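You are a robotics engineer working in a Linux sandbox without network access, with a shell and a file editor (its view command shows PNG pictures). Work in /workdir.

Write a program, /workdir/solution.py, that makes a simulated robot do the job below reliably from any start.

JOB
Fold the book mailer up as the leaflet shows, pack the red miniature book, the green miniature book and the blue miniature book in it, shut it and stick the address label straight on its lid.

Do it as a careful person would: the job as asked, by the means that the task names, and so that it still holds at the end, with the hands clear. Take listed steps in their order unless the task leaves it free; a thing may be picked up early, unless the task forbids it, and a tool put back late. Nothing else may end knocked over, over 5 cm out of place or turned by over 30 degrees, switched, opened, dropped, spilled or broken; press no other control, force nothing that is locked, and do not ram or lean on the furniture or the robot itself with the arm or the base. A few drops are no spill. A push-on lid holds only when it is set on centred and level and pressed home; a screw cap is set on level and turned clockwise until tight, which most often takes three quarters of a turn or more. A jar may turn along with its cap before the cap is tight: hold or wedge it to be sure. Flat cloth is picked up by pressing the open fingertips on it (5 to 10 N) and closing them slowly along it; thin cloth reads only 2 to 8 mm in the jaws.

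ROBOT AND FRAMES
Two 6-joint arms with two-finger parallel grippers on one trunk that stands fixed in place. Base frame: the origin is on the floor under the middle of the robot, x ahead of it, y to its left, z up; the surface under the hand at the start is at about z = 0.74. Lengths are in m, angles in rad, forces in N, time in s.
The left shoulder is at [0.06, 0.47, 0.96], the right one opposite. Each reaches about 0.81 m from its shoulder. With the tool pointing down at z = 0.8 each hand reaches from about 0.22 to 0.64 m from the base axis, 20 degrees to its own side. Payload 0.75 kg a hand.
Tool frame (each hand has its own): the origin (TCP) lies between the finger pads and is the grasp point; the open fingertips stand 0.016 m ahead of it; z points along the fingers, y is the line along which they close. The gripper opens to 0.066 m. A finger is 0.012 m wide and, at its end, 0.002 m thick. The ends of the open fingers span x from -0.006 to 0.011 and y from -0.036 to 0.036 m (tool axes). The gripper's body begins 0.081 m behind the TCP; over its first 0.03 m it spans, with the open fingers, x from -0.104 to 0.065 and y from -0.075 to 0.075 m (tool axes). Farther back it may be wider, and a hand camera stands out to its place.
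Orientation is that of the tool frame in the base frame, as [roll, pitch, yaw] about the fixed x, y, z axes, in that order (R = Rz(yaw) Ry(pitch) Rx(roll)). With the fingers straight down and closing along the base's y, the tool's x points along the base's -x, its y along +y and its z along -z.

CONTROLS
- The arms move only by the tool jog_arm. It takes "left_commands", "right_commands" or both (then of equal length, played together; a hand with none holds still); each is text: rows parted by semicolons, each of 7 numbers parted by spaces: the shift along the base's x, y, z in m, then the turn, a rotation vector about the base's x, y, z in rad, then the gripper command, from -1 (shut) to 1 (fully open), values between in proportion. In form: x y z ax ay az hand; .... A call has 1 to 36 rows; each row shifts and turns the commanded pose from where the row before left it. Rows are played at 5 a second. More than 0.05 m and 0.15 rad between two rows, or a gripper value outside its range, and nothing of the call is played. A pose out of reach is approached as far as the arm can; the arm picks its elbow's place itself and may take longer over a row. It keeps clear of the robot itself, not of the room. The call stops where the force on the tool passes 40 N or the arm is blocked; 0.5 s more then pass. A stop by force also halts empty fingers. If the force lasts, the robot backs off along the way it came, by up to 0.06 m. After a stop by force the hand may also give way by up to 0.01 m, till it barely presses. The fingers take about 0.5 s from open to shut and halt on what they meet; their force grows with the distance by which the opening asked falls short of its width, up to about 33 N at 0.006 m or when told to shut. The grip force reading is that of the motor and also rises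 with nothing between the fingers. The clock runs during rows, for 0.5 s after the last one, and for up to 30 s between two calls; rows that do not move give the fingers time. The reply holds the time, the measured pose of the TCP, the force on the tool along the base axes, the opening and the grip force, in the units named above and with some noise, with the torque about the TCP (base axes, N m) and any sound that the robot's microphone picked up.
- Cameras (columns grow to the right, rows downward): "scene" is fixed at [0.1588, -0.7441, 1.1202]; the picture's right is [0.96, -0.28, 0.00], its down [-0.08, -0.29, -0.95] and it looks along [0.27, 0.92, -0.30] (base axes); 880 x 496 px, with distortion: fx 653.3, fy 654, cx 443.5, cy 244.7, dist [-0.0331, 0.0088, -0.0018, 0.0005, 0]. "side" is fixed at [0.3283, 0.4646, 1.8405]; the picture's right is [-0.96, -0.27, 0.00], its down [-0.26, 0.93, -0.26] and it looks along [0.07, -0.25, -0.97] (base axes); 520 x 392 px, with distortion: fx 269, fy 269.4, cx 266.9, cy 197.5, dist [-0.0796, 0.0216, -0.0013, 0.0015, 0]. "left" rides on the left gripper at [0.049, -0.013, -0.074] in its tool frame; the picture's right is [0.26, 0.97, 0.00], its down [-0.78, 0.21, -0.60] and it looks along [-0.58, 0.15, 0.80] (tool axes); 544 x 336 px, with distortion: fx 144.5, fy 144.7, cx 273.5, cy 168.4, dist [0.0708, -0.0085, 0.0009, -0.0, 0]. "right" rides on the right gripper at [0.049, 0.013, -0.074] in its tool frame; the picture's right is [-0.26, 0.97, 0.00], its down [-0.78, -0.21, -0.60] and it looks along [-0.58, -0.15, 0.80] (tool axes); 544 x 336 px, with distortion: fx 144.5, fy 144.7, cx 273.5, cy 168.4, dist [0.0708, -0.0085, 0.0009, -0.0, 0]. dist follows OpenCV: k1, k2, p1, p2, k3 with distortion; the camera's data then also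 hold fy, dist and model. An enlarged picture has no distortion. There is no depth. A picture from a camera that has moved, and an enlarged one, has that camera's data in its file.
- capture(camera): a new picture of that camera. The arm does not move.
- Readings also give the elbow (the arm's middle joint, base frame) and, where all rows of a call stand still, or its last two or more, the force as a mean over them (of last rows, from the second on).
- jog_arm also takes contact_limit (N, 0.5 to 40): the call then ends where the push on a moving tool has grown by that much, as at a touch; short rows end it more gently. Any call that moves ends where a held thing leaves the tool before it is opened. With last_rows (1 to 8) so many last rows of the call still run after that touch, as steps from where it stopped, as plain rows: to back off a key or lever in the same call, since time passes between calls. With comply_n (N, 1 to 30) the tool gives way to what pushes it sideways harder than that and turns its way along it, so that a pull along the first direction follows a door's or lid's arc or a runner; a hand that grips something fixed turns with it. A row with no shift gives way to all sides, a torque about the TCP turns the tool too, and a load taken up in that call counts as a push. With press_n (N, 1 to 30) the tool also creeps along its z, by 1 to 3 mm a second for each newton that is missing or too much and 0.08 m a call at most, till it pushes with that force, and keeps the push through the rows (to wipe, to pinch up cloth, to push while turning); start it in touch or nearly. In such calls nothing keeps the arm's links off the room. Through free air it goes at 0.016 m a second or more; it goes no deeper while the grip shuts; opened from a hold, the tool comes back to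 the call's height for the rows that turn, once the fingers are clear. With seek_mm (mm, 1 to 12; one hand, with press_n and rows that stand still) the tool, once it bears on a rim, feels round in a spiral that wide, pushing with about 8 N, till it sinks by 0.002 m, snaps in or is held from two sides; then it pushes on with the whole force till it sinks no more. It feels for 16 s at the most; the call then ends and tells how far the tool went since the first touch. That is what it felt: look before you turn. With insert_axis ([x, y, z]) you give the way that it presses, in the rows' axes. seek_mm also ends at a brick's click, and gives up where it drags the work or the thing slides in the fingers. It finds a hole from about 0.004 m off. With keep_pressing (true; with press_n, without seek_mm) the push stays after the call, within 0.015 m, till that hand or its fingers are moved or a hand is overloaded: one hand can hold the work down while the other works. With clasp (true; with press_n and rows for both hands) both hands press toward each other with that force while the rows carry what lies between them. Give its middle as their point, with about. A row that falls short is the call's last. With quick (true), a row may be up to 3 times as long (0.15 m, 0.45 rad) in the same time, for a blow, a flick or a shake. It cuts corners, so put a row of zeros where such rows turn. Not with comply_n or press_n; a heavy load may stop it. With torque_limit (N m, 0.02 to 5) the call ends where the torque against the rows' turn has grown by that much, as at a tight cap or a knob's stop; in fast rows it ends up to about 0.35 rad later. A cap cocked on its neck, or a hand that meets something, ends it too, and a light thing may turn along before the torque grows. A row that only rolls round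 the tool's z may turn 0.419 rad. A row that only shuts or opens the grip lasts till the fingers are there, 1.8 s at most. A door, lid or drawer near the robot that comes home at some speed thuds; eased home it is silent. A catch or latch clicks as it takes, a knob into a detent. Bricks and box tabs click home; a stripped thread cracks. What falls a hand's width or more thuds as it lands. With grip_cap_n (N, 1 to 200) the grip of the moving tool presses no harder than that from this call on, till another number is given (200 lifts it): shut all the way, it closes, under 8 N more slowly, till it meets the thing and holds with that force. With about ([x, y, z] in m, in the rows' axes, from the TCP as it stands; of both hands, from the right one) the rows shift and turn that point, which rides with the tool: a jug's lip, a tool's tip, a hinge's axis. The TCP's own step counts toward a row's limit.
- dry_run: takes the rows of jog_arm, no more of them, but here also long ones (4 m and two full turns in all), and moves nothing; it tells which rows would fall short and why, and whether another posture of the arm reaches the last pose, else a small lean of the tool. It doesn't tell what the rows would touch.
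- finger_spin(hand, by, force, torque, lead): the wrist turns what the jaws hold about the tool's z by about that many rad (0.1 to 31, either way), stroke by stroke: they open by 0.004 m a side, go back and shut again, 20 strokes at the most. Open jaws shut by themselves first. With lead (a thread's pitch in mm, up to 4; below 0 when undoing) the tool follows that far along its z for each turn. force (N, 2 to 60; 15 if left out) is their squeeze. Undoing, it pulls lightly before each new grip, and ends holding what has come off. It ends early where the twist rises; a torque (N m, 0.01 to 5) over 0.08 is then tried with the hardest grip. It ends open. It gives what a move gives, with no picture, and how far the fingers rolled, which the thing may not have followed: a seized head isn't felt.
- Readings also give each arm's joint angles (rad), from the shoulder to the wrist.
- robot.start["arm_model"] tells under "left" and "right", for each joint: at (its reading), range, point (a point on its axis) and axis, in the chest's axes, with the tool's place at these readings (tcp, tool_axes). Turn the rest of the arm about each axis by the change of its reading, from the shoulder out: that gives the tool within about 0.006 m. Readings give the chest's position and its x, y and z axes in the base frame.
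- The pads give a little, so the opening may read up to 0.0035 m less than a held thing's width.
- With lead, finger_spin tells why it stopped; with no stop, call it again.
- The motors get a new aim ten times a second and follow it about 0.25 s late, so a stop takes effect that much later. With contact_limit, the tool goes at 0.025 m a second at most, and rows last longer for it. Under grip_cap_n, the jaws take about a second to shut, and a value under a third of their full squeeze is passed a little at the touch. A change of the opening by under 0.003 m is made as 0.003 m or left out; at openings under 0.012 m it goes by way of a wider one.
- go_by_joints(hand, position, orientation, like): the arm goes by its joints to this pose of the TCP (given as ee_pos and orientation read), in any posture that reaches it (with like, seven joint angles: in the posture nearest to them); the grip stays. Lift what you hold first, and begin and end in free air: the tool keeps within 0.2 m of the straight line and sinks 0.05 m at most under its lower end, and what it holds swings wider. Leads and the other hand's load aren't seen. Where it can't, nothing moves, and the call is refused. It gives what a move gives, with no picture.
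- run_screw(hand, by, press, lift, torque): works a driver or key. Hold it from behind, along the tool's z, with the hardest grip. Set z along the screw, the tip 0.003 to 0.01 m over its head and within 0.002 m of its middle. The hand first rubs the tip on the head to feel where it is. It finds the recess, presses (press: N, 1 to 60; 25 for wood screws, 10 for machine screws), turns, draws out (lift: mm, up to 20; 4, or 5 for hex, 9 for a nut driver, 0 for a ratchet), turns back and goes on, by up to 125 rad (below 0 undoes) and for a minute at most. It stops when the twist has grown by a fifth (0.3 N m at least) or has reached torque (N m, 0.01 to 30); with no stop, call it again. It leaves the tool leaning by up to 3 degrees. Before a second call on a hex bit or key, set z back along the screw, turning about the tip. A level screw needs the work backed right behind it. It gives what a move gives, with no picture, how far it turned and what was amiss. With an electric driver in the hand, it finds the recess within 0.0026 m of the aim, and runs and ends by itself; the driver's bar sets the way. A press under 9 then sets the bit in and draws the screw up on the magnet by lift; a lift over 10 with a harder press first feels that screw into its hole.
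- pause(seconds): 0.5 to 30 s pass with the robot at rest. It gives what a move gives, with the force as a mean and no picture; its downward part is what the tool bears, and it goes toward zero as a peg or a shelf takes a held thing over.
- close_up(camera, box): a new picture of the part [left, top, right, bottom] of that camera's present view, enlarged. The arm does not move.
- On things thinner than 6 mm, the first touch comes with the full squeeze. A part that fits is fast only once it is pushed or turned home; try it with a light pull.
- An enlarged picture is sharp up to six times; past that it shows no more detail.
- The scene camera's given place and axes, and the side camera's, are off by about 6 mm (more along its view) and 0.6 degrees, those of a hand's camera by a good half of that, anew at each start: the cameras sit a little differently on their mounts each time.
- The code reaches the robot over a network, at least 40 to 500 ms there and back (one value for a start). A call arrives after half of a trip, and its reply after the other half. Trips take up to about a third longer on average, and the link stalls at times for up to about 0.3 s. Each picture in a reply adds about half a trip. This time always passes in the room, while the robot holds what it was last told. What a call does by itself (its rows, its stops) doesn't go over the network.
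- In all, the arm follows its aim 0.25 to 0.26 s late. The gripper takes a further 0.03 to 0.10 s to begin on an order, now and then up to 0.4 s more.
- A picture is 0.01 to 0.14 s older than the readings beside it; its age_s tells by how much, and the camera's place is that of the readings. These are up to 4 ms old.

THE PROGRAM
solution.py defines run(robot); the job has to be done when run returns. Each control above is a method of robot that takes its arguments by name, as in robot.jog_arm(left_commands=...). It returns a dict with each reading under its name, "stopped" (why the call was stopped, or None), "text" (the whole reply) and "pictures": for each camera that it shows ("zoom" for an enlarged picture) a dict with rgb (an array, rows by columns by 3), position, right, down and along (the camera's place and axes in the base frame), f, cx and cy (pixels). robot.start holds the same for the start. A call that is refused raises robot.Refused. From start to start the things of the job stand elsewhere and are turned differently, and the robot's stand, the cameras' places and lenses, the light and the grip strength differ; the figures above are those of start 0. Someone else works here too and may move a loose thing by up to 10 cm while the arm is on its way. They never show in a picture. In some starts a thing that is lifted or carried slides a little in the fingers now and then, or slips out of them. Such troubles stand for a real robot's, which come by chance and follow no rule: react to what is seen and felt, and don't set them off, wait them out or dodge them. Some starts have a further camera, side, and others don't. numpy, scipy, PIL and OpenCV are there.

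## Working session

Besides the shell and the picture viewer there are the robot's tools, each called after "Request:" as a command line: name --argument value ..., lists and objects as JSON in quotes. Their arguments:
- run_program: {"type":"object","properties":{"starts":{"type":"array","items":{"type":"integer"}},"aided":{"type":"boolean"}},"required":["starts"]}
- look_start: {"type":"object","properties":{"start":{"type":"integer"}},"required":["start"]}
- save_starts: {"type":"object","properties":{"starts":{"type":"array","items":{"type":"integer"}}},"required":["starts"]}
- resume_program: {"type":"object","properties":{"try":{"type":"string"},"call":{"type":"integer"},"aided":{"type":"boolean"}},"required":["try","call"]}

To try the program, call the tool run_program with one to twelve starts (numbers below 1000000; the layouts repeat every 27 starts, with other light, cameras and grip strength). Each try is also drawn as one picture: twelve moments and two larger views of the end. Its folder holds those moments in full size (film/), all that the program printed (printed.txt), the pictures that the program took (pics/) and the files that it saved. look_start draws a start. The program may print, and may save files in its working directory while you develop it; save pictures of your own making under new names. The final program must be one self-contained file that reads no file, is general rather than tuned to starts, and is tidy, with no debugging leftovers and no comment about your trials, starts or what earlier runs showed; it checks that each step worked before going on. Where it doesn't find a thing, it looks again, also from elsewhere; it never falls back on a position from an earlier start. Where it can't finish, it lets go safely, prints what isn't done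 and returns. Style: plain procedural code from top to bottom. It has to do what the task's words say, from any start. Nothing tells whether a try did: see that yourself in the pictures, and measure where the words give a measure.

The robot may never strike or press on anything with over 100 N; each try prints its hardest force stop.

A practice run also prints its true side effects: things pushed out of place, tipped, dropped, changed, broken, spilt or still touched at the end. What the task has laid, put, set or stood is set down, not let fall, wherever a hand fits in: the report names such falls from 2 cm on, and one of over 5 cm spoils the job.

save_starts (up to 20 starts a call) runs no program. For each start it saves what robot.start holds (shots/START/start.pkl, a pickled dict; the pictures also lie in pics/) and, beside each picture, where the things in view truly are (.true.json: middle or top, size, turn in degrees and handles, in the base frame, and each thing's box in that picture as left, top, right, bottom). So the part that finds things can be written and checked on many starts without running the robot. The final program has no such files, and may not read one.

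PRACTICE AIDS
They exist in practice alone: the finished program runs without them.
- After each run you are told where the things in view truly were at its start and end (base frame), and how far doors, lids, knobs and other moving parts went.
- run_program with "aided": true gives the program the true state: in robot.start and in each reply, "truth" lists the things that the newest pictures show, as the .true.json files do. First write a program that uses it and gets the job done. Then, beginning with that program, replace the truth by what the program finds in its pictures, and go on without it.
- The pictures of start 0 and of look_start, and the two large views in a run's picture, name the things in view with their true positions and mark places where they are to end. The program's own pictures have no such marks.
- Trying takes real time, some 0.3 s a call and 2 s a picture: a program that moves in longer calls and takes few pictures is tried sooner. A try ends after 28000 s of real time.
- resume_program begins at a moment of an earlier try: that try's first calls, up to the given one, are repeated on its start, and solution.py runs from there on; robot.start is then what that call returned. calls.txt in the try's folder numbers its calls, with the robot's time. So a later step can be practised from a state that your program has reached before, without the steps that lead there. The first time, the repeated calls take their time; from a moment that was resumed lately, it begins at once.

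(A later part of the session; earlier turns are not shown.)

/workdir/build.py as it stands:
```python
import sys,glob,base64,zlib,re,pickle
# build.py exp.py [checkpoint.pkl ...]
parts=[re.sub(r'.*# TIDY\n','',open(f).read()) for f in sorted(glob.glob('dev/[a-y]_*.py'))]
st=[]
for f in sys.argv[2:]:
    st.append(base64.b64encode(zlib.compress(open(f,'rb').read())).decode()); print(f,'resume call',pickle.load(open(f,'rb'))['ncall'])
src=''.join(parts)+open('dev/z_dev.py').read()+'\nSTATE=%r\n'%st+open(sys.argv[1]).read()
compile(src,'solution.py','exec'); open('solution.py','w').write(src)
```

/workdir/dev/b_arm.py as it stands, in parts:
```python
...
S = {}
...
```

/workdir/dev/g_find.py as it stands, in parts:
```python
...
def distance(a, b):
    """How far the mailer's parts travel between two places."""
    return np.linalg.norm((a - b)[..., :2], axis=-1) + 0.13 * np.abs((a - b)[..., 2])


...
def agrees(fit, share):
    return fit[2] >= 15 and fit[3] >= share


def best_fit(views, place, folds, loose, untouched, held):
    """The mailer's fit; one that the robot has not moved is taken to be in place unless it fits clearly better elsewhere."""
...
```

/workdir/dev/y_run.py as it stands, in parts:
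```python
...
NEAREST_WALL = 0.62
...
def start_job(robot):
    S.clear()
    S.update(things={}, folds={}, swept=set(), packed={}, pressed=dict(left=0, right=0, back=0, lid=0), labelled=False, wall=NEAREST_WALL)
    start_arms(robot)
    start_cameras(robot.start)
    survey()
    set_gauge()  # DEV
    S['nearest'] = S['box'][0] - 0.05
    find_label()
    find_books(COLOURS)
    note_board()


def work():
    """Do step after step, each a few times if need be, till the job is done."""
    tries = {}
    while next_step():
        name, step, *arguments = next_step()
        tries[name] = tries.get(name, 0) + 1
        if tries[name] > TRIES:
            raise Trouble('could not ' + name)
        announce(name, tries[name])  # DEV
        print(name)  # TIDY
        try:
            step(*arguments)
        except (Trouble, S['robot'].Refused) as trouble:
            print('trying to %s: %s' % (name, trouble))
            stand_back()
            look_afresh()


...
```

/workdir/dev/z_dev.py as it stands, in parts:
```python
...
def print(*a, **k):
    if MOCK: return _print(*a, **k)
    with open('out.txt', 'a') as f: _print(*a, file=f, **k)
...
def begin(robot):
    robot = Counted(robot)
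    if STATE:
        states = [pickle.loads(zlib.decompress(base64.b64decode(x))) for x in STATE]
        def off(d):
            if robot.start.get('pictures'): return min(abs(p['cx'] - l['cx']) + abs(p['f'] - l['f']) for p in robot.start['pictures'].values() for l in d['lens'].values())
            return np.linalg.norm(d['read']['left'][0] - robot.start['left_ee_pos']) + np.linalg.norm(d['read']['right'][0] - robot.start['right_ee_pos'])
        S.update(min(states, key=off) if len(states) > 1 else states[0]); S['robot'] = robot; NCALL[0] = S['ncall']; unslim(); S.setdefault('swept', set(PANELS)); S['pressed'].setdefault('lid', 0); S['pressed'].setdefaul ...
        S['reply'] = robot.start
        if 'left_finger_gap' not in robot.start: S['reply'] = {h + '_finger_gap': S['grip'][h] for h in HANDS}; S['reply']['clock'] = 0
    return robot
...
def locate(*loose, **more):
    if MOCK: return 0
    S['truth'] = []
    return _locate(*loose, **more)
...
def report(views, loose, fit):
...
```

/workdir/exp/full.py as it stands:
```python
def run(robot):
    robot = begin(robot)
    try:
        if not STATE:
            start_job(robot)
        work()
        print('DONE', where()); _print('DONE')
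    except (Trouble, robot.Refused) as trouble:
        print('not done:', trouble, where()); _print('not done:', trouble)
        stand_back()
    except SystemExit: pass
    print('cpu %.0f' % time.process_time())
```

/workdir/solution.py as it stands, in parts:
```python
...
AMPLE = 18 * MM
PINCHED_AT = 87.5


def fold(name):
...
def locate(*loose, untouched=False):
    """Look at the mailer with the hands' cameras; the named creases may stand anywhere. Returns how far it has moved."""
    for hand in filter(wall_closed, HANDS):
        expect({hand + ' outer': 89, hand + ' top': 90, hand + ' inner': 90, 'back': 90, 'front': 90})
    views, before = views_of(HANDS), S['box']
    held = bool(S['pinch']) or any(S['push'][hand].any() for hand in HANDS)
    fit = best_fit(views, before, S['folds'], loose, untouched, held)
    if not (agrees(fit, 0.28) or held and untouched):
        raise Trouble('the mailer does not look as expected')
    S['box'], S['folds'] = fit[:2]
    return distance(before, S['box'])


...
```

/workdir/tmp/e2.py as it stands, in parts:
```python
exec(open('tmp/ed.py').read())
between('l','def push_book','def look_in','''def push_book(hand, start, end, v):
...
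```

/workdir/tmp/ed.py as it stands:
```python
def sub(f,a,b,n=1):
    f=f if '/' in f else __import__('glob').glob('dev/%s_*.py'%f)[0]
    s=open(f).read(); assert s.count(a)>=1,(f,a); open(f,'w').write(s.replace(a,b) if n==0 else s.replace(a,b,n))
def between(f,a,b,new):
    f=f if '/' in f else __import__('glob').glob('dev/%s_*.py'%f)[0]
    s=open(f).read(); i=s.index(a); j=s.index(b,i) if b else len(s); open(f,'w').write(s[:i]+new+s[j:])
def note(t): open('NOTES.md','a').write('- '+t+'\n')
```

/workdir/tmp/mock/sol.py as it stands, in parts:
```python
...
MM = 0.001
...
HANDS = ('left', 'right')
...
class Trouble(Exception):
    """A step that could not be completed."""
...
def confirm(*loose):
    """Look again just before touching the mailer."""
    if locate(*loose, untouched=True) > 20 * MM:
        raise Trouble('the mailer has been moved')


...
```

View /workdir/tmp/a.png

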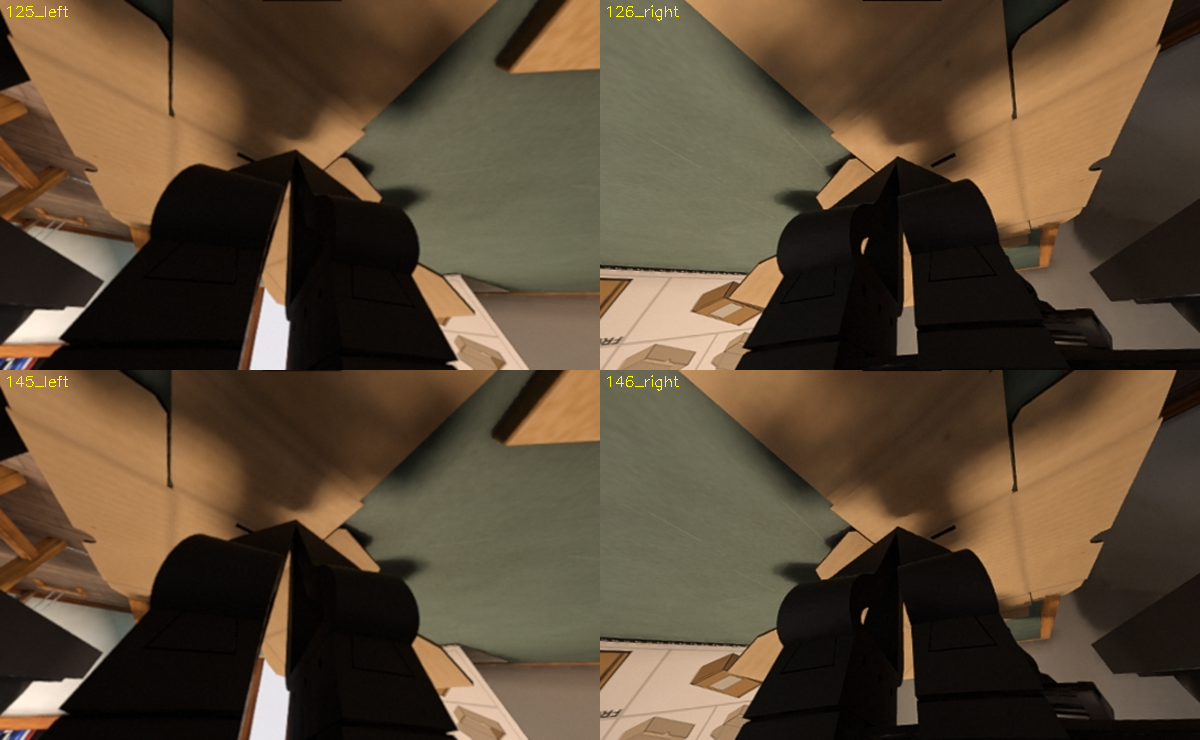

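```bash
cd /workdir && python3 - <<'E'
import re,glob,collections
D=collections.defaultdict(list)
for f in glob.glob('runs/10[249]_start*/out.txt'):
    for l in open(f):
        m=re.match(r'\s+~ (\d+) (\S*) m\[(.*?)\] n(\d+) s([\d.]+)',l)
        if m: D[m.group(2)].append((int(m.group(4)),float(m.group(5)),f.split('/')[1]))
for k,v in sorted(D.items(),key=lambda kv:min(x[0] for x in kv[1])):
    n=sorted(x[0] for x in v); s=sorted(x[1] for x in v)
    print('%-26s %3d n: %s med %d | s: %s med %.2f'%(k,len(v),n[:4],n[len(n)//2],s[:4],s[len(s)//2]))
E
```

```text
aise_front/bring/slide/c    38 n: [27, 31, 34, 35] med 160 | s: [0.31, 0.32, 0.44, 0.48] med 0.89
raise_back/bring/slide/c    37 n: [33, 52, 65, 70] med 100 | s: [0.32, 0.58, 0.62, 0.65] med 0.82
fold_wing/pinch_flap/c      68 n: [33, 34, 35, 40] med 71 | s: [0.42, 0.43, 0.49, 0.49] med 0.77
raise_front/c               35 n: [34, 161, 163, 185] med 210 | s: [0.23, 0.66, 0.67, 0.68] med 0.74
fold_ear/pinch_flap/c      133 n: [35, 44, 46, 46] med 89 | s: [0.47, 0.47, 0.49, 0.56] med 0.81
roll_flap/c                 72 n: [37, 43, 46, 50] med 107 | s: [0.28, 0.32, 0.36, 0.38] med 0.69
bend_wing/c                 31 n: [47, 50, 74, 75] med 109 | s: [0.57, 0.6, 0.64, 0.72] med 0.91
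raise_back/lift_wing        86 n: [51, 51, 55, 56] med 93 | s: [0.4, 0.43, 0.53, 0.58] med 0.97
fold_ear                   133 n: [52, 117, 122, 128] med 180 | s: [0.32, 0.5, 0.51, 0.51] med 0.69
raise_flap                  66 n: [57, 61, 86, 88] med 138 | s: [0.22, 0.26, 0.43, 0.45] med 0.61
close_lid/crease_tuck/c     32 n: [60, 72, 79, 91] med 119 | s: [0.39, 0.39, 0.39, 0.44] med 0.59
close_lid/shut_lid/c        32 n: [62, 76, 91, 92] med 118 | s: [0.32, 0.43, 0.44, 0.45] med 0.58
pack_book/lay_book          96 n: [63, 64, 69, 77] med 165 | s: [0.44, 0.45, 0.46, 0.46] med 0.66
fold_wing/steady_front/c    68 n: [65, 72, 72, 81] med 148 | s: [0.39, 0.41, 0.45, 0.47] med 0.66
raise_back/lift_wing/c      36 n: [71, 74, 79, 80] med 109 | s: [0.65, 0.74, 0.75, 0.91] med 0.97
aise_front/crease_back/c    34 n: [75, 85, 93, 94] med 128 | s: [0.46, 0.46, 0.51, 0.51] med 0.70
roll_flap/steady_front/c     4 n: [76, 146, 148, 197] med 148 | s: [0.43, 0.46, 0.47, 0.6] med 0.47
raise_back/bring            37 n: [80, 85, 89, 90] med 147 | s: [0.51, 0.64, 0.66, 0.67] med 0.91
close_lid/set_wing/c        64 n: [80, 84, 93, 96] med 178 | s: [0.47, 0.47, 0.5, 0.51] med 0.67
close_lid/bring              5 n: [81, 99, 119, 124] med 119 | s: [0.55, 0.63, 0.69, 0.7] med 0.69
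close_lid/crease_tuck       32 n: [82, 102, 119, 121] med 145 | s: [0.42, 0.47, 0.47, 0.49] med 0.60
roll_flap/bring             42 n: [91, 98, 100, 104] med 142 | s: [0.39, 0.43, 0.48, 0.52] med 0.64
raise_flap/c                66 n: [93, 94, 96, 97] med 136 | s: [0.61, 0.65, 0.65, 0.66] med 0.84
ing/carry/steady_front/c    73 n: [98, 106, 119, 130] med 217 | s: [0.42, 0.46, 0.46, 0.53] med 0.72
pack_book/bring              4 n: [100, 124, 133, 246] med 133 | s: [0.51, 0.66, 0.66, 0.84] med 0.66
open_lid/c                   1 n: [103] med 103 | s: [0.6] med 0.60
k_book/tuck_book/look_in    49 n: [103, 111, 119, 140] med 210 | s: [0.44, 0.51, 0.52, 0.53] med 0.67
k_book/seat_book/look_in   214 n: [109, 111, 114, 114] med 216 | s: [0.46, 0.48, 0.48, 0.49] med 0.67
pack_book/look_in           32 n: [110, 140, 140, 144] med 208 | s: [0.48, 0.49, 0.54, 0.54] med 0.64
open_lid/press_wall/c        1 n: [110] med 110 | s: [0.55] med 0.55
raise_front/bring           38 n: [111, 121, 153, 154] med 187 | s: [0.83, 0.85, 0.85, 0.87] med 0.91
raise_front                 68 n: [119, 125, 126, 127] med 163 | s: [0.6, 0.61, 0.62, 0.64] med 0.76
crease_back/c                5 n: [127, 153, 161, 198] med 161 | s: [0.63, 0.67, 0.72, 0.78] med 0.72
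fold_ear/bring              63 n: [136, 146, 148, 149] med 189 | s: [0.52, 0.54, 0.57, 0.57] med 0.71
fold_wing                   68 n: [139, 164, 198, 227] med 322 | s: [0.46, 0.46, 0.47, 0.48] med 0.67
stick_label/lay_label/c     30 n: [143, 150, 159, 165] med 187 | s: [0.61, 0.61, 0.64, 0.65] med 0.73
bend_wing/bring             31 n: [147, 151, 155, 161] med 191 | s: [0.56, 0.59, 0.59, 0.64] med 0.73
bend_wing                   31 n: [153, 159, 163, 164] med 204 | s: [0.57, 0.59, 0.62, 0.62] med 0.73
raise_flap/bring             8 n: [154, 156, 158, 188] med 190 | s: [0.67, 0.67, 0.69, 0.71] med 0.71
close_lid/press_wall/c      32 n: [156, 167, 167, 169] med 224 | s: [0.48, 0.48, 0.49, 0.49] med 0.62
raise_back/c                35 n: [157, 158, 158, 159] med 196 | s: [0.74, 0.77, 0.78, 0.8] med 0.94
roll_flap                   71 n: [177, 217, 220, 233] med 351 | s: [0.47, 0.51, 0.51, 0.55] med 0.67
look_afresh                 19 n: [196, 201, 202, 239] med 348 | s: [0.45, 0.46, 0.5, 0.51] med 0.68
stick_label/label_on_lid    60 n: [198, 266, 279, 284] med 356 | s: [0.63, 0.71, 0.73, 0.74] med 0.83
crease_back/bring            1 n: [205] med 205 | s: [0.72] med 0.72
fold_ear/steady_front/c      6 n: [211, 255, 272, 281] med 281 | s: [0.67, 0.7, 0.71, 0.73] med 0.73
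press_home                   5 n: [214, 376, 384, 399] med 384 | s: [0.71, 0.76, 0.83, 0.87] med 0.83
bend_wing/steady_front/c     1 n: [242] med 242 | s: [0.72] med 0.72
stick_label                 30 n: [281, 290, 322, 325] med 396 | s: [0.6, 0.64, 0.66, 0.66] med 0.73
press_home/c                 5 n: [303, 310, 325, 327] med 325 | s: [0.84, 0.85, 0.85, 0.88] med 0.85
close_lid                   32 n: [306, 306, 314, 318] med 395 | s: [0.6, 0.61, 0.62, 0.68] med 0.76
raise_front/crease_back     34 n: [344, 384, 401, 421] med 504 | s: [0.62, 0.64, 0.68, 0.68] med 0.74
raise_back                  35 n: [352, 353, 376, 376] med 473 | s: [0.71, 0.8, 0.8, 0.81] med 0.91
open_lid                     1 n: [417] med 417 | s: [0.87] med 0.87
crease_back                  5 n: [417, 460, 483, 493] med 483 | s: [0.67, 0.72, 0.72, 0.73] med 0.72
```

```bash
cd /workdir && cat > exp/t.py <<'E'
def run(robot):
    global STOP
    STOP = lambda name, n: name == 'raise the front wall' and n == 2 or 'ear' in name or 'wing' in name
    robot = begin(robot)
    try:
        start_job(robot)
        work()
    except SystemExit: pass
E
python3 build.py exp/t.py; sed -n 1,220p dev/d_way.py | grep -n "def go" -A32 | head -70
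```

```text
83:def go(targets, exact=False):
84-    """Move the hands one after the other through free air to (place, axes[, opening])."""
85-    for hand, target in targets.items():
86-        recover(hand)
87-        stopped = play({hand: route(hand, *target[:3])})
88-        if stopped:
89-            raise Trouble(stopped)
90-    if exact:
91-        settle(list(targets))
92-
93-
94-def move(hand, *poses, **pace):
95-    """Lead a hand in straight lines through poses."""
96-    stopped = play({hand: glide(hand, poses, **pace)})
97-    if stopped:
98-        raise Trouble(stopped)
99-
100-
101-def press(hand, *poses, **pace):
102-    """Lead a hand through poses that press on something; a stop by force only shows that it presses, and is returned."""
103-    return play({hand: glide(hand, poses, **pace)})
104-
105-
106-def lag(hand, target):
107-    return target[0] - true_pose(hand, S['q'][hand])[0]
108-
109-
110-def creep(hand, poses, ahead=FREE):
111-    """Lead a loaded hand through poses one by one, aiming ahead by what it lags; returns how far ahead that is at the end."""
112-    for target in poses:
113-        move(hand, (target[0] + ahead, *target[1:]), speed=0.05)
114-        ahead = ahead + 0.8 * lag(hand, target)
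115-        ahead /= max(1, np.linalg.norm(ahead) / (20 * MM))
```

Request:
run_program --starts '[129]' --aided true

```text
start 129: the program ran to its end; ended at 309 s after 173 calls; force stops 0; side effects: none; picture: runs/115_start129/film.png
truly, at the start (base frame, m): book mailer middle [0.383, 0.097, 0.741], turned -60.0 degrees; miniature book middle [0.587, 0.496, 0.76], turned 125.0 degrees; book mailer inside top [0.386, 0.099, 0.743], turned -60.0 degrees; miniature book middle [0.501, 0.431, 0.76], turned 128.0 degrees; miniature book middle [0.416, 0.365, 0.76], turned 131.0 degrees; address label middle [0.379, -0.344, 0.815], turned -55.0 degrees; book mailer front wall middle [0.311, 0.056, 0.741], turned to 0.0 degrees (shut 90.0, open 0.0); book mailer right front ear middle [0.374, -0.05, 0.741], turned to -0.0 degrees (shut 90.0, open 0.0); book mailer left front ear middle [0.251, 0.162, 0.741], turned to -0.0 degrees (shut 90.0, open 0.0); book mailer right outer wall middle [0.45, -0.02, 0.741], turned to -0.0 degrees (shut 90.0, open 0.0); book board middle [0.501, 0.431, 0.746], turned 128.0 degrees; book mailer right wall top middle [0.468, -0.05, 0.741], turned to -0.0 degrees (shut 90.0, open 0.0); book mailer left outer wall middle [0.315, 0.214, 0.741], turned to -0.0 degrees (shut 90.0, open 0.0); book mailer back wall middle [0.455, 0.139, 0.741], turned to -0.0 degrees (shut 90.0, open 0.0); book mailer left lid wing middle [0.467, 0.279, 0.741], turned to 0.0 degrees (shut 90.0, open 0.0); book mailer right inner wall middle [0.485, -0.079, 0.741], turned to -0.0 degrees (shut 90.0, open 0.0)
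truly, at the end (base frame, m): book mailer middle [0.407, 0.027, 0.742], turned -95.0 degrees; miniature book middle [0.588, 0.497, 0.76], turned 125.0 degrees; book mailer inside top [0.411, 0.027, 0.743], turned -95.0 degrees; miniature book middle [0.502, 0.431, 0.76], turned 128.0 degrees; miniature book middle [0.417, 0.365, 0.76], turned 131.0 degrees; address label middle [0.379, -0.344, 0.815], turned -55.0 degrees; book mailer right lid wing middle [0.482, -0.093, 0.85], turned to -17.5 degrees (shut 90.0, open 0.0); book mailer left lid wing middle [0.492, 0.136, 0.852], turned to 5.8 degrees (shut 90.0, open 0.0); book mailer right inner wall middle [0.391, -0.176, 0.742], turned to -0.1 degrees (shut 90.0, open 0.0); book mailer left inner wall middle [0.424, 0.23, 0.742], turned to 0.4 degrees (shut 90.0, open 0.0); book mailer left front ear middle [0.346, 0.149, 0.769], turned to -40.6 degrees (shut 90.0, open 0.0); book mailer right wall top middle [0.394, -0.142, 0.742], turned to 0.2 degrees (shut 90.0, open 0.0); book mailer right back ear middle [0.466, -0.098, 0.768], turned to -28.0 degrees (shut 90.0, open 0.0); book mailer left wall top middle [0.421, 0.197, 0.742], turned to -0.4 degrees (shut 90.0, open 0.0); book mailer right front ear middle [0.328, -0.084, 0.769], turned to -40.9 degrees (shut 90.0, open 0.0); book mailer right outer wall middle [0.397, -0.107, 0.742], turned to 0.0 degrees (shut 90.0, open 0.0)
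truly, parts that move: book mailer front wall turns from 90 (shut) to 0 (open) degrees: 0 at the start, 0 to 160.5 on the way, 94.5 at the end; book mailer right front ear turns from 90 (shut) to 0 (open) degrees: -0 at the start, -76 to -0 on the way, -40.9 at the end; book mailer left front ear turns from 90 (shut) to 0 (open) degrees: -0 at the start, -76 to -0 on the way, -40.6 at the end; book mailer right outer wall turns from 90 (shut) to 0 (open) degrees: -0 at the start, -0 to 1.2 on the way, 0 at the end; book mailer right wall top turns from 90 (shut) to 0 (open) degrees: -0 at the start, -0 to 0.3 on the way, 0.2 at the end; book mailer left outer wall turns from 90 (shut) to 0 (open) degrees: -0 at the start, -0 to 1.9 on the way, -0 at the end; book mailer back wall turns from 90 (shut) to 0 (open) degrees: -0 at the start, -0 to 76.9 on the way, 76.9 at the end; book mailer left lid wing turns from 90 (shut) to 0 (open) degrees: 0 at the start, 0 to 22.8 on the way, 5.8 at the end
```

```bash
cd /workdir && cut -c1-170 runs/115_start129/out.txt; cat tmp/logs.py
```

```text
[263, 209, 208, 253, 150, 201, 179, 205, 159, 248, 225, 233, 188, 204] [0.1 0.6 0.8 0.3 1.7 0.7 1.2 0.8 1.3 0.7 0.5 0.3 1.2 0.6]
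>> raise the back wall [33, 54s] 385,95,-60 
   plan back_stances left 19 [340.  60. -90.]
    ~ 40 raise_back/bring/slide/c m[-1,0,0] n127 s0.76  | e[-1,0,0] 
    ~ 46 raise_back/bring m[-1,13,3] n85 s0.51 tilt0 | e[-1,0,0] 
   plan back_stances left 19 [340.  60. -90.]
    ~ 53 raise_back/bring/slide/c m[0,0,0] n72 s0.62  | e[0,0,0] 
    ~ 59 raise_back/bring m[0,6,1] n85 s0.60 tilt0 | e[0,0,0] 
   plan back_stances left 12 None
    ~ 66 raise_back/lift_wing/c m[0,1,0] n98 s0.95  | e[0,1,0] 
    ~ 71 raise_back/lift_wing m[1,1,0] n93 s0.94  | e[1,2,0] 
    ~ 77 raise_back/lift_wing m[0,0,0] n83 s0.95 LW7 | e[1,2,0] 
    ~ 87 raise_back/c m[-1,0,0] n178 s0.79  | e[1,1,0] 
    ~ 96 raise_back m[-2,-1,0] n346 s0.70 B35 tilt1 | e[0,0,0] 
>> raise the front wall [96, 161s] 347,62,-89 B35 LW8
   plan front_stances left 17 [420.  20. -90.]
    ~ 103 aise_front/bring/slide/c m[0,0,0] n47 s0.30  | e[-1,0,0] 
    ~ 109 raise_front/bring m[-3,-3,0] n174 s0.90 tilt0 | e[0,0,0] 
   plan front_stances left 18 None
    ~ 116 raise_front/c m[0,0,0] n210 s0.85 tilt0 | e[0,0,0] 
    ~ 124 raise_front m[1,5,-1] n159 s0.71  | e[2,1,0] 
    ~ 145 raise_front m[-3,2,-1] n181 s0.82 F93 LFE-40 RFE-40 | e[0,1,0] 
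    ~ 156 aise_front/crease_back/c m[-1,0,0] n111 s0.64 B31 | e[0,1,0] 
    ~ 173 raise_front/crease_back m[2,-14,-4] n473 s0.73 B78 F82 RW-12 LBE-32 RBE-23 | e[0,0,0] 
>> bend the left wing back [173, 308s] 409,25,-95 B78 F82 LBE-32 LFE-40 LW9 RBE-23 RFE-40 RW-12
import pickle,cv2,numpy as np
def load(run):
    out=[]
    with open('/workdir/runs/%s/log.pkl'%run,'rb') as f:
        while True:
            try: out.append(pickle.load(f))
            except EOFError: return out
def unpack(p): return {**p,'rgb':cv2.imdecode(p['rgb'],1)}
```

```bash
cd /workdir && python3 - <<'E'
exec(open('tmp/ed.py').read())
sub('i','''    held = bool(S['pinch']) or any(S['push'][hand].any() for hand in HANDS)
    fit = best_fit(views, before, S['folds'], loose, untouched, held)
    report(views, loose, fit)  # DEV
    if not (agrees(fit, 0.28) or held and untouched):
''','''    held = bool(S['pinch']) or any(S['push'][hand].any() for hand in HANDS)
    sure = held or untouched and distance(before, S['doubted']) < 8 * MM
    fit = best_fit(views, before, S['folds'], loose, untouched, sure)
    report(views, loose, fit)  # DEV
    if not (agrees(fit, 0.28) or sure and untouched):
''')
sub('i','''    """Look again just before touching the mailer."""
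    if locate(*loose, untouched=True) > 20 * MM:
        raise Trouble('the mailer has been moved')
''','''    """Look again just before touching the mailer. A doubt is not raised twice where a look from afar has settled it."""
    place = S['box']
    try:
        if locate(*loose, untouched=True) > 20 * MM:
            raise Trouble('the mailer has been moved')
    except Trouble:
        S['doubted'] = place
        raise
''')
sub('i',"PINCHED_AT = 87.5\n","PINCHED_AT = 87.5\nNOWHERE = np.zeros(3)\n")
sub('y',"""    S.update(things={}, folds={}, swept=set(), packed={}, pressed=dict(left=0, right=0, back=0, lid=0), labelled=False, wall=NEAREST_WALL)
""","""    S.update(things={}, folds={}, swept=set(), packed={}, pressed=dict(left=0, right=0, back=0, lid=0), labelled=False,
             wall=NEAREST_WALL, doubted=NOWHERE)
""")
sub('y',"""            step(*arguments)
""","""            step(*arguments)
            S['doubted'] = NOWHERE
""")
sub('z',"S.setdefault('wall', 0.647)","S.setdefault('wall', 0.647); S.setdefault('doubted', NOWHERE)")
note("129: slide's close look has share ~.3 (front edge against floor) -> S['doubted'] fallback")
E
P=runs/114_start115/pics; grep -n go_by runs/114_start115/calls.txt runs/114_start113/calls.txt | tr '\n' ' '; cat dev/f_cal.py | sed -n 60,122p
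```

```text
runs/114_start115/calls.txt:1:1 1.6 s go_by_joints runs/114_start115/calls.txt:2:2 3.5 s go_by_joints runs/114_start115/calls.txt:154:154 285.2 s go_by_joints runs/114_start115/calls.txt:156:156 289.1 s go_by_joints runs/114_start113/calls.txt:1:1 1.8 s go_by_joints runs/114_start113/calls.txt:2:2 3.8 s go_by_joints runs/114_start113/calls.txt:129:129 190.1 s go_by_joints runs/114_start113/calls.txt:137:137 205.2 s go_by_joints runs/114_start113/calls.txt:577:577 931.5 s go_by_joints runs/114_start113/calls.txt:579:579 934.8 s go_by_joints         o, B = box_frame(x[:3] * 0.01)
        out = []
        for sight, weight in zip(sights, weights):
            p, R = camera_pose(sight['pic'], cal[sight['pic']['camera']])
            out.append(weight @ np.r_[sight['p'] - B.T @ (p - o), turn_of(sight['R'] @ R.T @ B)])
        return np.array(out)

    def residuals(x):
        m = misfits(x)
        size = np.linalg.norm(m, axis=1, keepdims=True) + 1e-9
        return np.r_[(m * np.sqrt(np.log1p((size / 5) ** 2)) * 5 / size).ravel(), x[3:]]

    x = np.r_[S['box'] / 0.01, np.concatenate([S['cal'][n] for n in names]) / spread]
    x = least_squares(lambda x: np.r_[misfits(x).ravel(), x[3:]], x, method='lm', xtol=1e-4, max_nfev=400).x
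    if np.linalg.norm(misfits(x), axis=1).max() > 5:
        x = least_squares(residuals, x, method='lm', xtol=1e-4, max_nfev=1500).x
    S['box'] = x[:3] * 0.01
    S['cal'].update(zip(names, np.split(x[3:] * spread, cuts)))
    return np.linalg.norm(misfits(x), axis=1)


def learn_tints(sights):
    """Set each camera's colour cast by the colour of the table beside the blank."""
    o, B = box_frame()
    pairs = np.stack([EDGE + out * MM * EDGE_OUT for out in (-10, 14)])[:, EDGE_BEYOND < 0] @ B.T + o
    for name in S['tint']:
        pics = [sight['pic'] for sight in sights if sight['pic']['camera'] == name]
        bright, warm, yellow = np.concatenate([[sample_at(pic, image, pairs) for image in colours(pic)] for pic in pics], -1)
        bare = (bright > 50).all(0) & (warm[0] > warm[1] + 0.04)
        if bare.sum() > 20:
            S['tint'][name] += [np.median(warm[1, bare]), np.median(yellow[1, bare])]


def survey_pose(hand, x, y, z, azimuth, lean, roll):
    """A tool pose over the blank, given for the right hand and mirrored for the left."""
    s = SIDE[hand]
    return np.array([x, y * s + np.clip(S['box'][1], -0.04, 0.04), z]), pointing(azimuth * s, lean, roll * s), OPEN


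def survey():
    """Find the flat blank and calibrate the arms and cameras on it; begin again if it is moved meanwhile."""
    pics = list(S['robot'].start['pictures'].values())
    for _ in range(4):
        S['box'] = guess_blank(pics)
        for hand in HANDS:
            jump(hand, posture(hand, *survey_pose(hand, 0.33, -0.22, 0.96, 40, 5, 0)[:2]))
        pics = [look(name) for name in S['lens']]
        S['box'] = guess_blank(pics)
        sights = [sight_blank(pic, 7.5) for pic in pics]
        calibrate(sights)
        learn_tints(sights)
        for view in [(0.30, -0.15, 0.88, 90, 30, 0), (0.42, -0.16, 0.86, 120, 25, 60), (0.44, -0.14, 0.88, 80, 5, -70),
                     (0.33, -0.12, 0.87, 0, 25, -50), (0.30, -0.16, 0.85, 50, 0, 10)]:
            go({hand: survey_pose(hand, *view) for hand in HANDS})
            pics = [look(hand) for hand in HANDS]
            sights += [sight_blank(pic, 3) for pic in pics]
            misfit = calibrate(sights)
        S['sights'] = sights  # DEV
        print([s['used'] for s in sights], misfit.round(1))  # DEV
        if sum(s['used'] < 40 or m > 4 for s, m in zip(sights, misfit) if s['pic']['camera'] in HANDS) < 2:
            return learn_tints(sights)
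        S['cal'] = {name: 0 * cal for name, cal in S['cal'].items()}
    raise Trouble('the flat mailer was not found')
```

```bash
cd /workdir && python3 build.py exp/full.py && python3 mock.py 21 2>&1 | tail -n 4 | cut -c1-200
```

```text
DONE 390,90,-90 B90 F88 LW90 L90 RW90 T90
DONE
cpu 35
time 826.9999999999994
```

Request:
run_program --starts '[129,135,136,137,138,140,141,143,145,147,149,151]'

```text
start 129: the program ran to its end; ended at 1351 s after 700 calls; force stops 0; side effects: none; picture: runs/116_start129/film.png
truly, at the start (base frame, m): book mailer middle [0.383, 0.097, 0.741], turned -60.0 degrees; miniature book middle [0.587, 0.496, 0.76], turned 125.0 degrees; book mailer inside top [0.386, 0.099, 0.743], turned -60.0 degrees; miniature book middle [0.501, 0.431, 0.76], turned 128.0 degrees; miniature book middle [0.416, 0.365, 0.76], turned 131.0 degrees; address label middle [0.379, -0.344, 0.815], turned -55.0 degrees; book mailer front wall middle [0.311, 0.056, 0.741], turned to 0.0 degrees (shut 90.0, open 0.0); book mailer right front ear middle [0.374, -0.05, 0.741], turned to -0.0 degrees (shut 90.0, open 0.0); book mailer left front ear middle [0.251, 0.162, 0.741], turned to -0.0 degrees (shut 90.0, open 0.0); book mailer right outer wall middle [0.45, -0.02, 0.741], turned to -0.0 degrees (shut 90.0, open 0.0); book board middle [0.501, 0.431, 0.746], turned 128.0 degrees; book mailer right wall top middle [0.468, -0.05, 0.741], turned to -0.0 degrees (shut 90.0, open 0.0); book mailer left outer wall middle [0.315, 0.214, 0.741], turned to -0.0 degrees (shut 90.0, open 0.0); book mailer back wall middle [0.455, 0.139, 0.741], turned to -0.0 degrees (shut 90.0, open 0.0); book mailer left lid wing middle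 [0.467, 0.279, 0.741], turned to 0.0 degrees (shut 90.0, open 0.0); book mailer right inner wall middle [0.485, -0.079, 0.741], turned to -0.0 degrees (shut 90.0, open 0.0)
truly, at the end (base frame, m): book mailer middle [0.364, 0.092, 0.741], turned -95.0 degrees; miniature book middle [0.361, 0.034, 0.751], turned 86.0 degrees; book mailer inside top [0.368, 0.092, 0.743], turned -95.0 degrees; miniature book middle [0.373, 0.142, 0.751], turned -94.0 degrees; miniature book middle [0.365, 0.088, 0.751], turned -94.0 degrees; address label middle [0.36, 0.082, 0.804], turned -94.0 degrees; book mailer right wall top middle [0.356, -0.008, 0.804], turned to 94.7 degrees (shut 90.0, open 0.0); book mailer left wall top middle [0.373, 0.192, 0.804], turned to 94.5 degrees (shut 90.0, open 0.0); book mailer right outer wall middle [0.355, -0.011, 0.773], turned to 89.6 degrees (shut 90.0, open 0.0); book mailer right lid wing middle [0.358, 0.0, 0.779], turned to 89.0 degrees (shut 90.0, open 0.0); book mailer right front ear middle [0.326, -0.005, 0.772], turned to 89.5 degrees (shut 90.0, open 0.0); book mailer left outer wall middle [0.373, 0.195, 0.773], turned to 89.6 degrees (shut 90.0, open 0.0); book mailer left lid wing middle [0.373, 0.184, 0.779], turned to 89.2 degrees (shut 90.0, open 0.0); book mailer left front ear middle [0.343, 0.194, 0.772], turned to 89.5 degrees (shut 90.0, open 0.0); book mailer right inner wall middle [0.356, -0.004, 0.773], turned to 84.6 degrees (shut 90.0, open 0.0); book mailer left inner wall middle [0.372, 0.188, 0.773], turned to 84.9 degrees (shut 90.0, open 0.0)
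truly, parts that move: book mailer front wall turns from 90 (shut) to 0 (open) degrees: 0 at the start, 0 to 160.9 on the way, 89.2 at the end; book mailer right front ear turns from 90 (shut) to 0 (open) degrees: -0 at the start, -77.1 to 172 on the way, 89.5 at the end; book mailer left front ear turns from 90 (shut) to 0 (open) degrees: -0 at the start, -77.1 to 172 on the way, 89.5 at the end; book mailer right outer wall turns from 90 (shut) to 0 (open) degrees: -0 at the start, -0.5 to 90.5 on the way, 89.6 at the end; book mailer right wall top turns from 90 (shut) to 0 (open) degrees: -0 at the start, -0 to 98.6 on the way, 94.7 at the end; book mailer left outer wall turns from 90 (shut) to 0 (open) degrees: -0 at the start, -0 to 90.5 on the way, 89.6 at the end; book mailer back wall turns from 90 (shut) to 0 (open) degrees: -0 at the start, -0 to 92.3 on the way, 91.2 at the end; book mailer left lid wing turns from 90 (shut) to 0 (open) degrees: 0 at the start, -15.3 to 172 on the way, 89.2 at the end
DONE

start 135: the program ran to its end; ended at 1162 s after 647 calls; force stops 0; side effects: none; picture: runs/116_start135/film.png
truly, at the start (base frame, m): book mailer middle [0.327, 0.038, 0.741], turned -117.0 degrees; miniature book middle [0.472, 0.386, 0.76], turned 3.0 degrees; book mailer inside top [0.33, 0.036, 0.743], turned -117.0 degrees; miniature book middle [0.462, 0.494, 0.76], turned 6.0 degrees; miniature book middle [0.452, 0.601, 0.76], turned 9.0 degrees; address label middle [0.397, -0.266, 0.815], turned -104.0 degrees; book mailer front wall middle [0.253, 0.075, 0.741], turned to 0.0 degrees (shut 90.0, open 0.0); book mailer right front ear middle [0.199, -0.035, 0.741], turned to -0.0 degrees (shut 90.0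, open 0.0); book mailer right outer wall middle [0.266, -0.083, 0.741], turned to -0.0 degrees (shut 90.0, open 0.0); book mailer back wall middle [0.401, 0.001, 0.741], turned to -0.0 degrees (shut 90.0, open 0.0); book mailer right wall top middle [0.25, -0.114, 0.741], turned to -0.0 degrees (shut 90.0, open 0.0); book mailer right back ear middle [0.344, -0.108, 0.741], turned to 0.0 degrees (shut 90.0, open 0.0); book mailer right inner wall middle [0.235, -0.144, 0.741], turned to -0.0 degrees (shut 90.0, open 0.0); book mailer left front ear middle [0.309, 0.184, 0.741], turned to -0.0 degrees (shut 90.0, open 0.0); book mailer left outer wall middle [0.387, 0.159, 0.741], turned to -0.0 degrees (shut 90.0, open 0.0); book mailer left back ear middle [0.454, 0.111, 0.741], turned to 0.0 degrees (shut 90.0, open 0.0)
truly, at the end (base frame, m): book mailer middle [0.361, 0.09, 0.741], turned -93.0 degrees; miniature book middle [0.361, 0.034, 0.751], turned -93.0 degrees; book mailer inside top [0.365, 0.09, 0.743], turned -93.0 degrees; miniature book middle [0.366, 0.145, 0.751], turned -97.0 degrees; miniature book middle [0.362, 0.088, 0.751], turned -93.0 degrees; address label middle [0.357, 0.084, 0.804], turned -94.0 degrees; book mailer right wall top middle [0.357, -0.01, 0.805], turned to 87.3 degrees (shut 90.0, open 0.0); book mailer left wall top middle [0.366, 0.191, 0.804], turned to 94.3 degrees (shut 90.0, open 0.0); book mailer right outer wall middle [0.357, -0.013, 0.773], turned to 89.6 degrees (shut 90.0, open 0.0); book mailer right lid wing middle [0.359, -0.002, 0.779], turned to 89.1 degrees (shut 90.0, open 0.0); book mailer right front ear middle [0.328, -0.008, 0.772], turned to 89.4 degrees (shut 90.0, open 0.0); book mailer right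 inner wall middle [0.357, -0.006, 0.774], turned to 92.1 degrees (shut 90.0, open 0.0); book mailer left outer wall middle [0.366, 0.194, 0.773], turned to 89.6 degrees (shut 90.0, open 0.0); book mailer left lid wing middle [0.367, 0.183, 0.779], turned to 89.0 degrees (shut 90.0, open 0.0); book mailer left front ear middle [0.337, 0.192, 0.772], turned to 89.5 degrees (shut 90.0, open 0.0); book mailer right back ear middle [0.385, -0.011, 0.771], turned to 89.5 degrees (shut 90.0, open 0.0)
truly, parts that move: book mailer front wall turns from 90 (shut) to 0 (open) degrees: 0 at the start, 0 to 160.3 on the way, 89.3 at the end; book mailer right front ear turns from 90 (shut) to 0 (open) degrees: -0 at the start, -75.3 to 172 on the way, 89.4 at the end; book mailer right outer wall turns from 90 (shut) to 0 (open) degrees: -0 at the start, -0 to 90.5 on the way, 89.6 at the end; book mailer back wall turns from 90 (shut) to 0 (open) degrees: -0 at the start, -0 to 92 on the way, 91.2 at the end; book mailer right wall top turns from 90 (shut) to 0 (open) degrees: -0 at the start, -0.4 to 98.8 on the way, 87.3 at the end; book mailer right back ear turns from 90 (shut) to 0 (open) degrees: 0 at the start, -66 to 172 on the way, 89.5 at the end; book mailer right inner wall turns from 90 (shut) to 0 (open) degrees: -0 at the start, -0 to 114.2 on the way, 92.1 at the end; book mailer left front ear turns from 90 (shut) to 0 (open) degrees: -0 at the start, -75.3 to 172 on the way, 89.5 at the end
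DONE

start 136: the program ran to its end; ended at 891 s after 543 calls; force stops 7, the hardest at 64 N; side effects: none; picture: runs/116_start136/film.png
truly, at the start (base frame, m): book mailer middle [0.299, 0.062, 0.741], turned -113.0 degrees; miniature book middle [0.384, 0.587, 0.76], turned -166.0 degrees; book mailer inside top [0.302, 0.06, 0.743], turned -113.0 degrees; miniature book middle [0.415, 0.484, 0.76], turned -163.0 degrees; miniature book middle [0.446, 0.38, 0.76], turned -160.0 degrees; address label middle [0.335, -0.321, 0.815], turned -54.0 degrees; book mailer back wall middle [0.375, 0.03, 0.741], turned to -0.0 degrees (shut 90.0, open 0.0); book mailer right outer wall middle [0.246, -0.063, 0.741], turned to -0.0 degrees (shut 90.0, open 0.0); book mailer front wall middle [0.222, 0.094, 0.741], turned to 0.0 degrees (shut 90.0, open 0.0); book mailer right back ear middle [0.326, -0.083, 0.741], turned to 0.0 degrees (shut 90.0, open 0.0); book mailer right front ear middle [0.176, -0.019, 0.741], turned to -0.0 degrees (shut 90.0, open 0.0); book mailer right wall top middle [0.233, -0.095, 0.741], turned to -0.0 degrees (shut 90.0, open 0.0); book mailer right inner wall middle [0.219, -0.126, 0.741], turned to -0.0 degrees (shut 90.0, open 0.0); book mailer lid middle [0.45, -0.002, 0.741], turned to -0.0 degrees (shut 90.0, open 0.0); book mailer left outer wall middle [0.351, 0.186, 0.741], turned to -0.0 degrees (shut 90.0, open 0.0); book mailer right lid wing middle [0.405, -0.108, 0.741], turned to 0.0 degrees (shut 90.0, open 0.0)
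truly, at the end (base frame, m): book mailer middle [0.398, 0.056, 0.741], turned -76.0 degrees; miniature book middle [0.384, 0.587, 0.76], turned -166.0 degrees; book mailer inside top [0.402, 0.057, 0.743], turned -76.0 degrees; miniature book middle [0.415, 0.484, 0.76], turned -163.0 degrees; miniature book middle [0.446, 0.38, 0.76], turned -160.0 degrees; address label middle [0.335, -0.321, 0.815], turned -54.0 degrees; book mailer left inner wall middle [0.368, 0.181, 0.821], turned to 71.2 degrees (shut 90.0, open 0.0); book mailer right lid wing middle [0.482, -0.042, 0.854], turned to 0.1 degrees (shut 90.0, open 0.0); book mailer left lid wing middle [0.433, 0.182, 0.854], turned to -14.3 degrees (shut 90.0, open 0.0); book mailer left wall top middle [0.364, 0.196, 0.794], turned to 2.4 degrees (shut 90.0, open 0.0); book mailer left outer wall middle [0.369, 0.175, 0.766], turned to 51.3 degrees (shut 90.0, open 0.0); book mailer right front ear middle [0.363, -0.075, 0.771], turned to -33.6 degrees (shut 90.0, open 0.0); book mailer left front ear middle [0.345, 0.141, 0.773], turned to 100.7 degrees (shut 90.0, open 0.0); book mailer right inner wall middle [0.447, -0.142, 0.742], turned to 0.9 degrees (shut 90.0, open 0.0); book mailer right wall top middle [0.439, -0.109, 0.742], turned to 0.7 degrees (shut 90.0, open 0.0); book mailer right back ear middle [0.484, -0.049, 0.771], turned to -13.4 degrees (shut 90.0, open 0.0)
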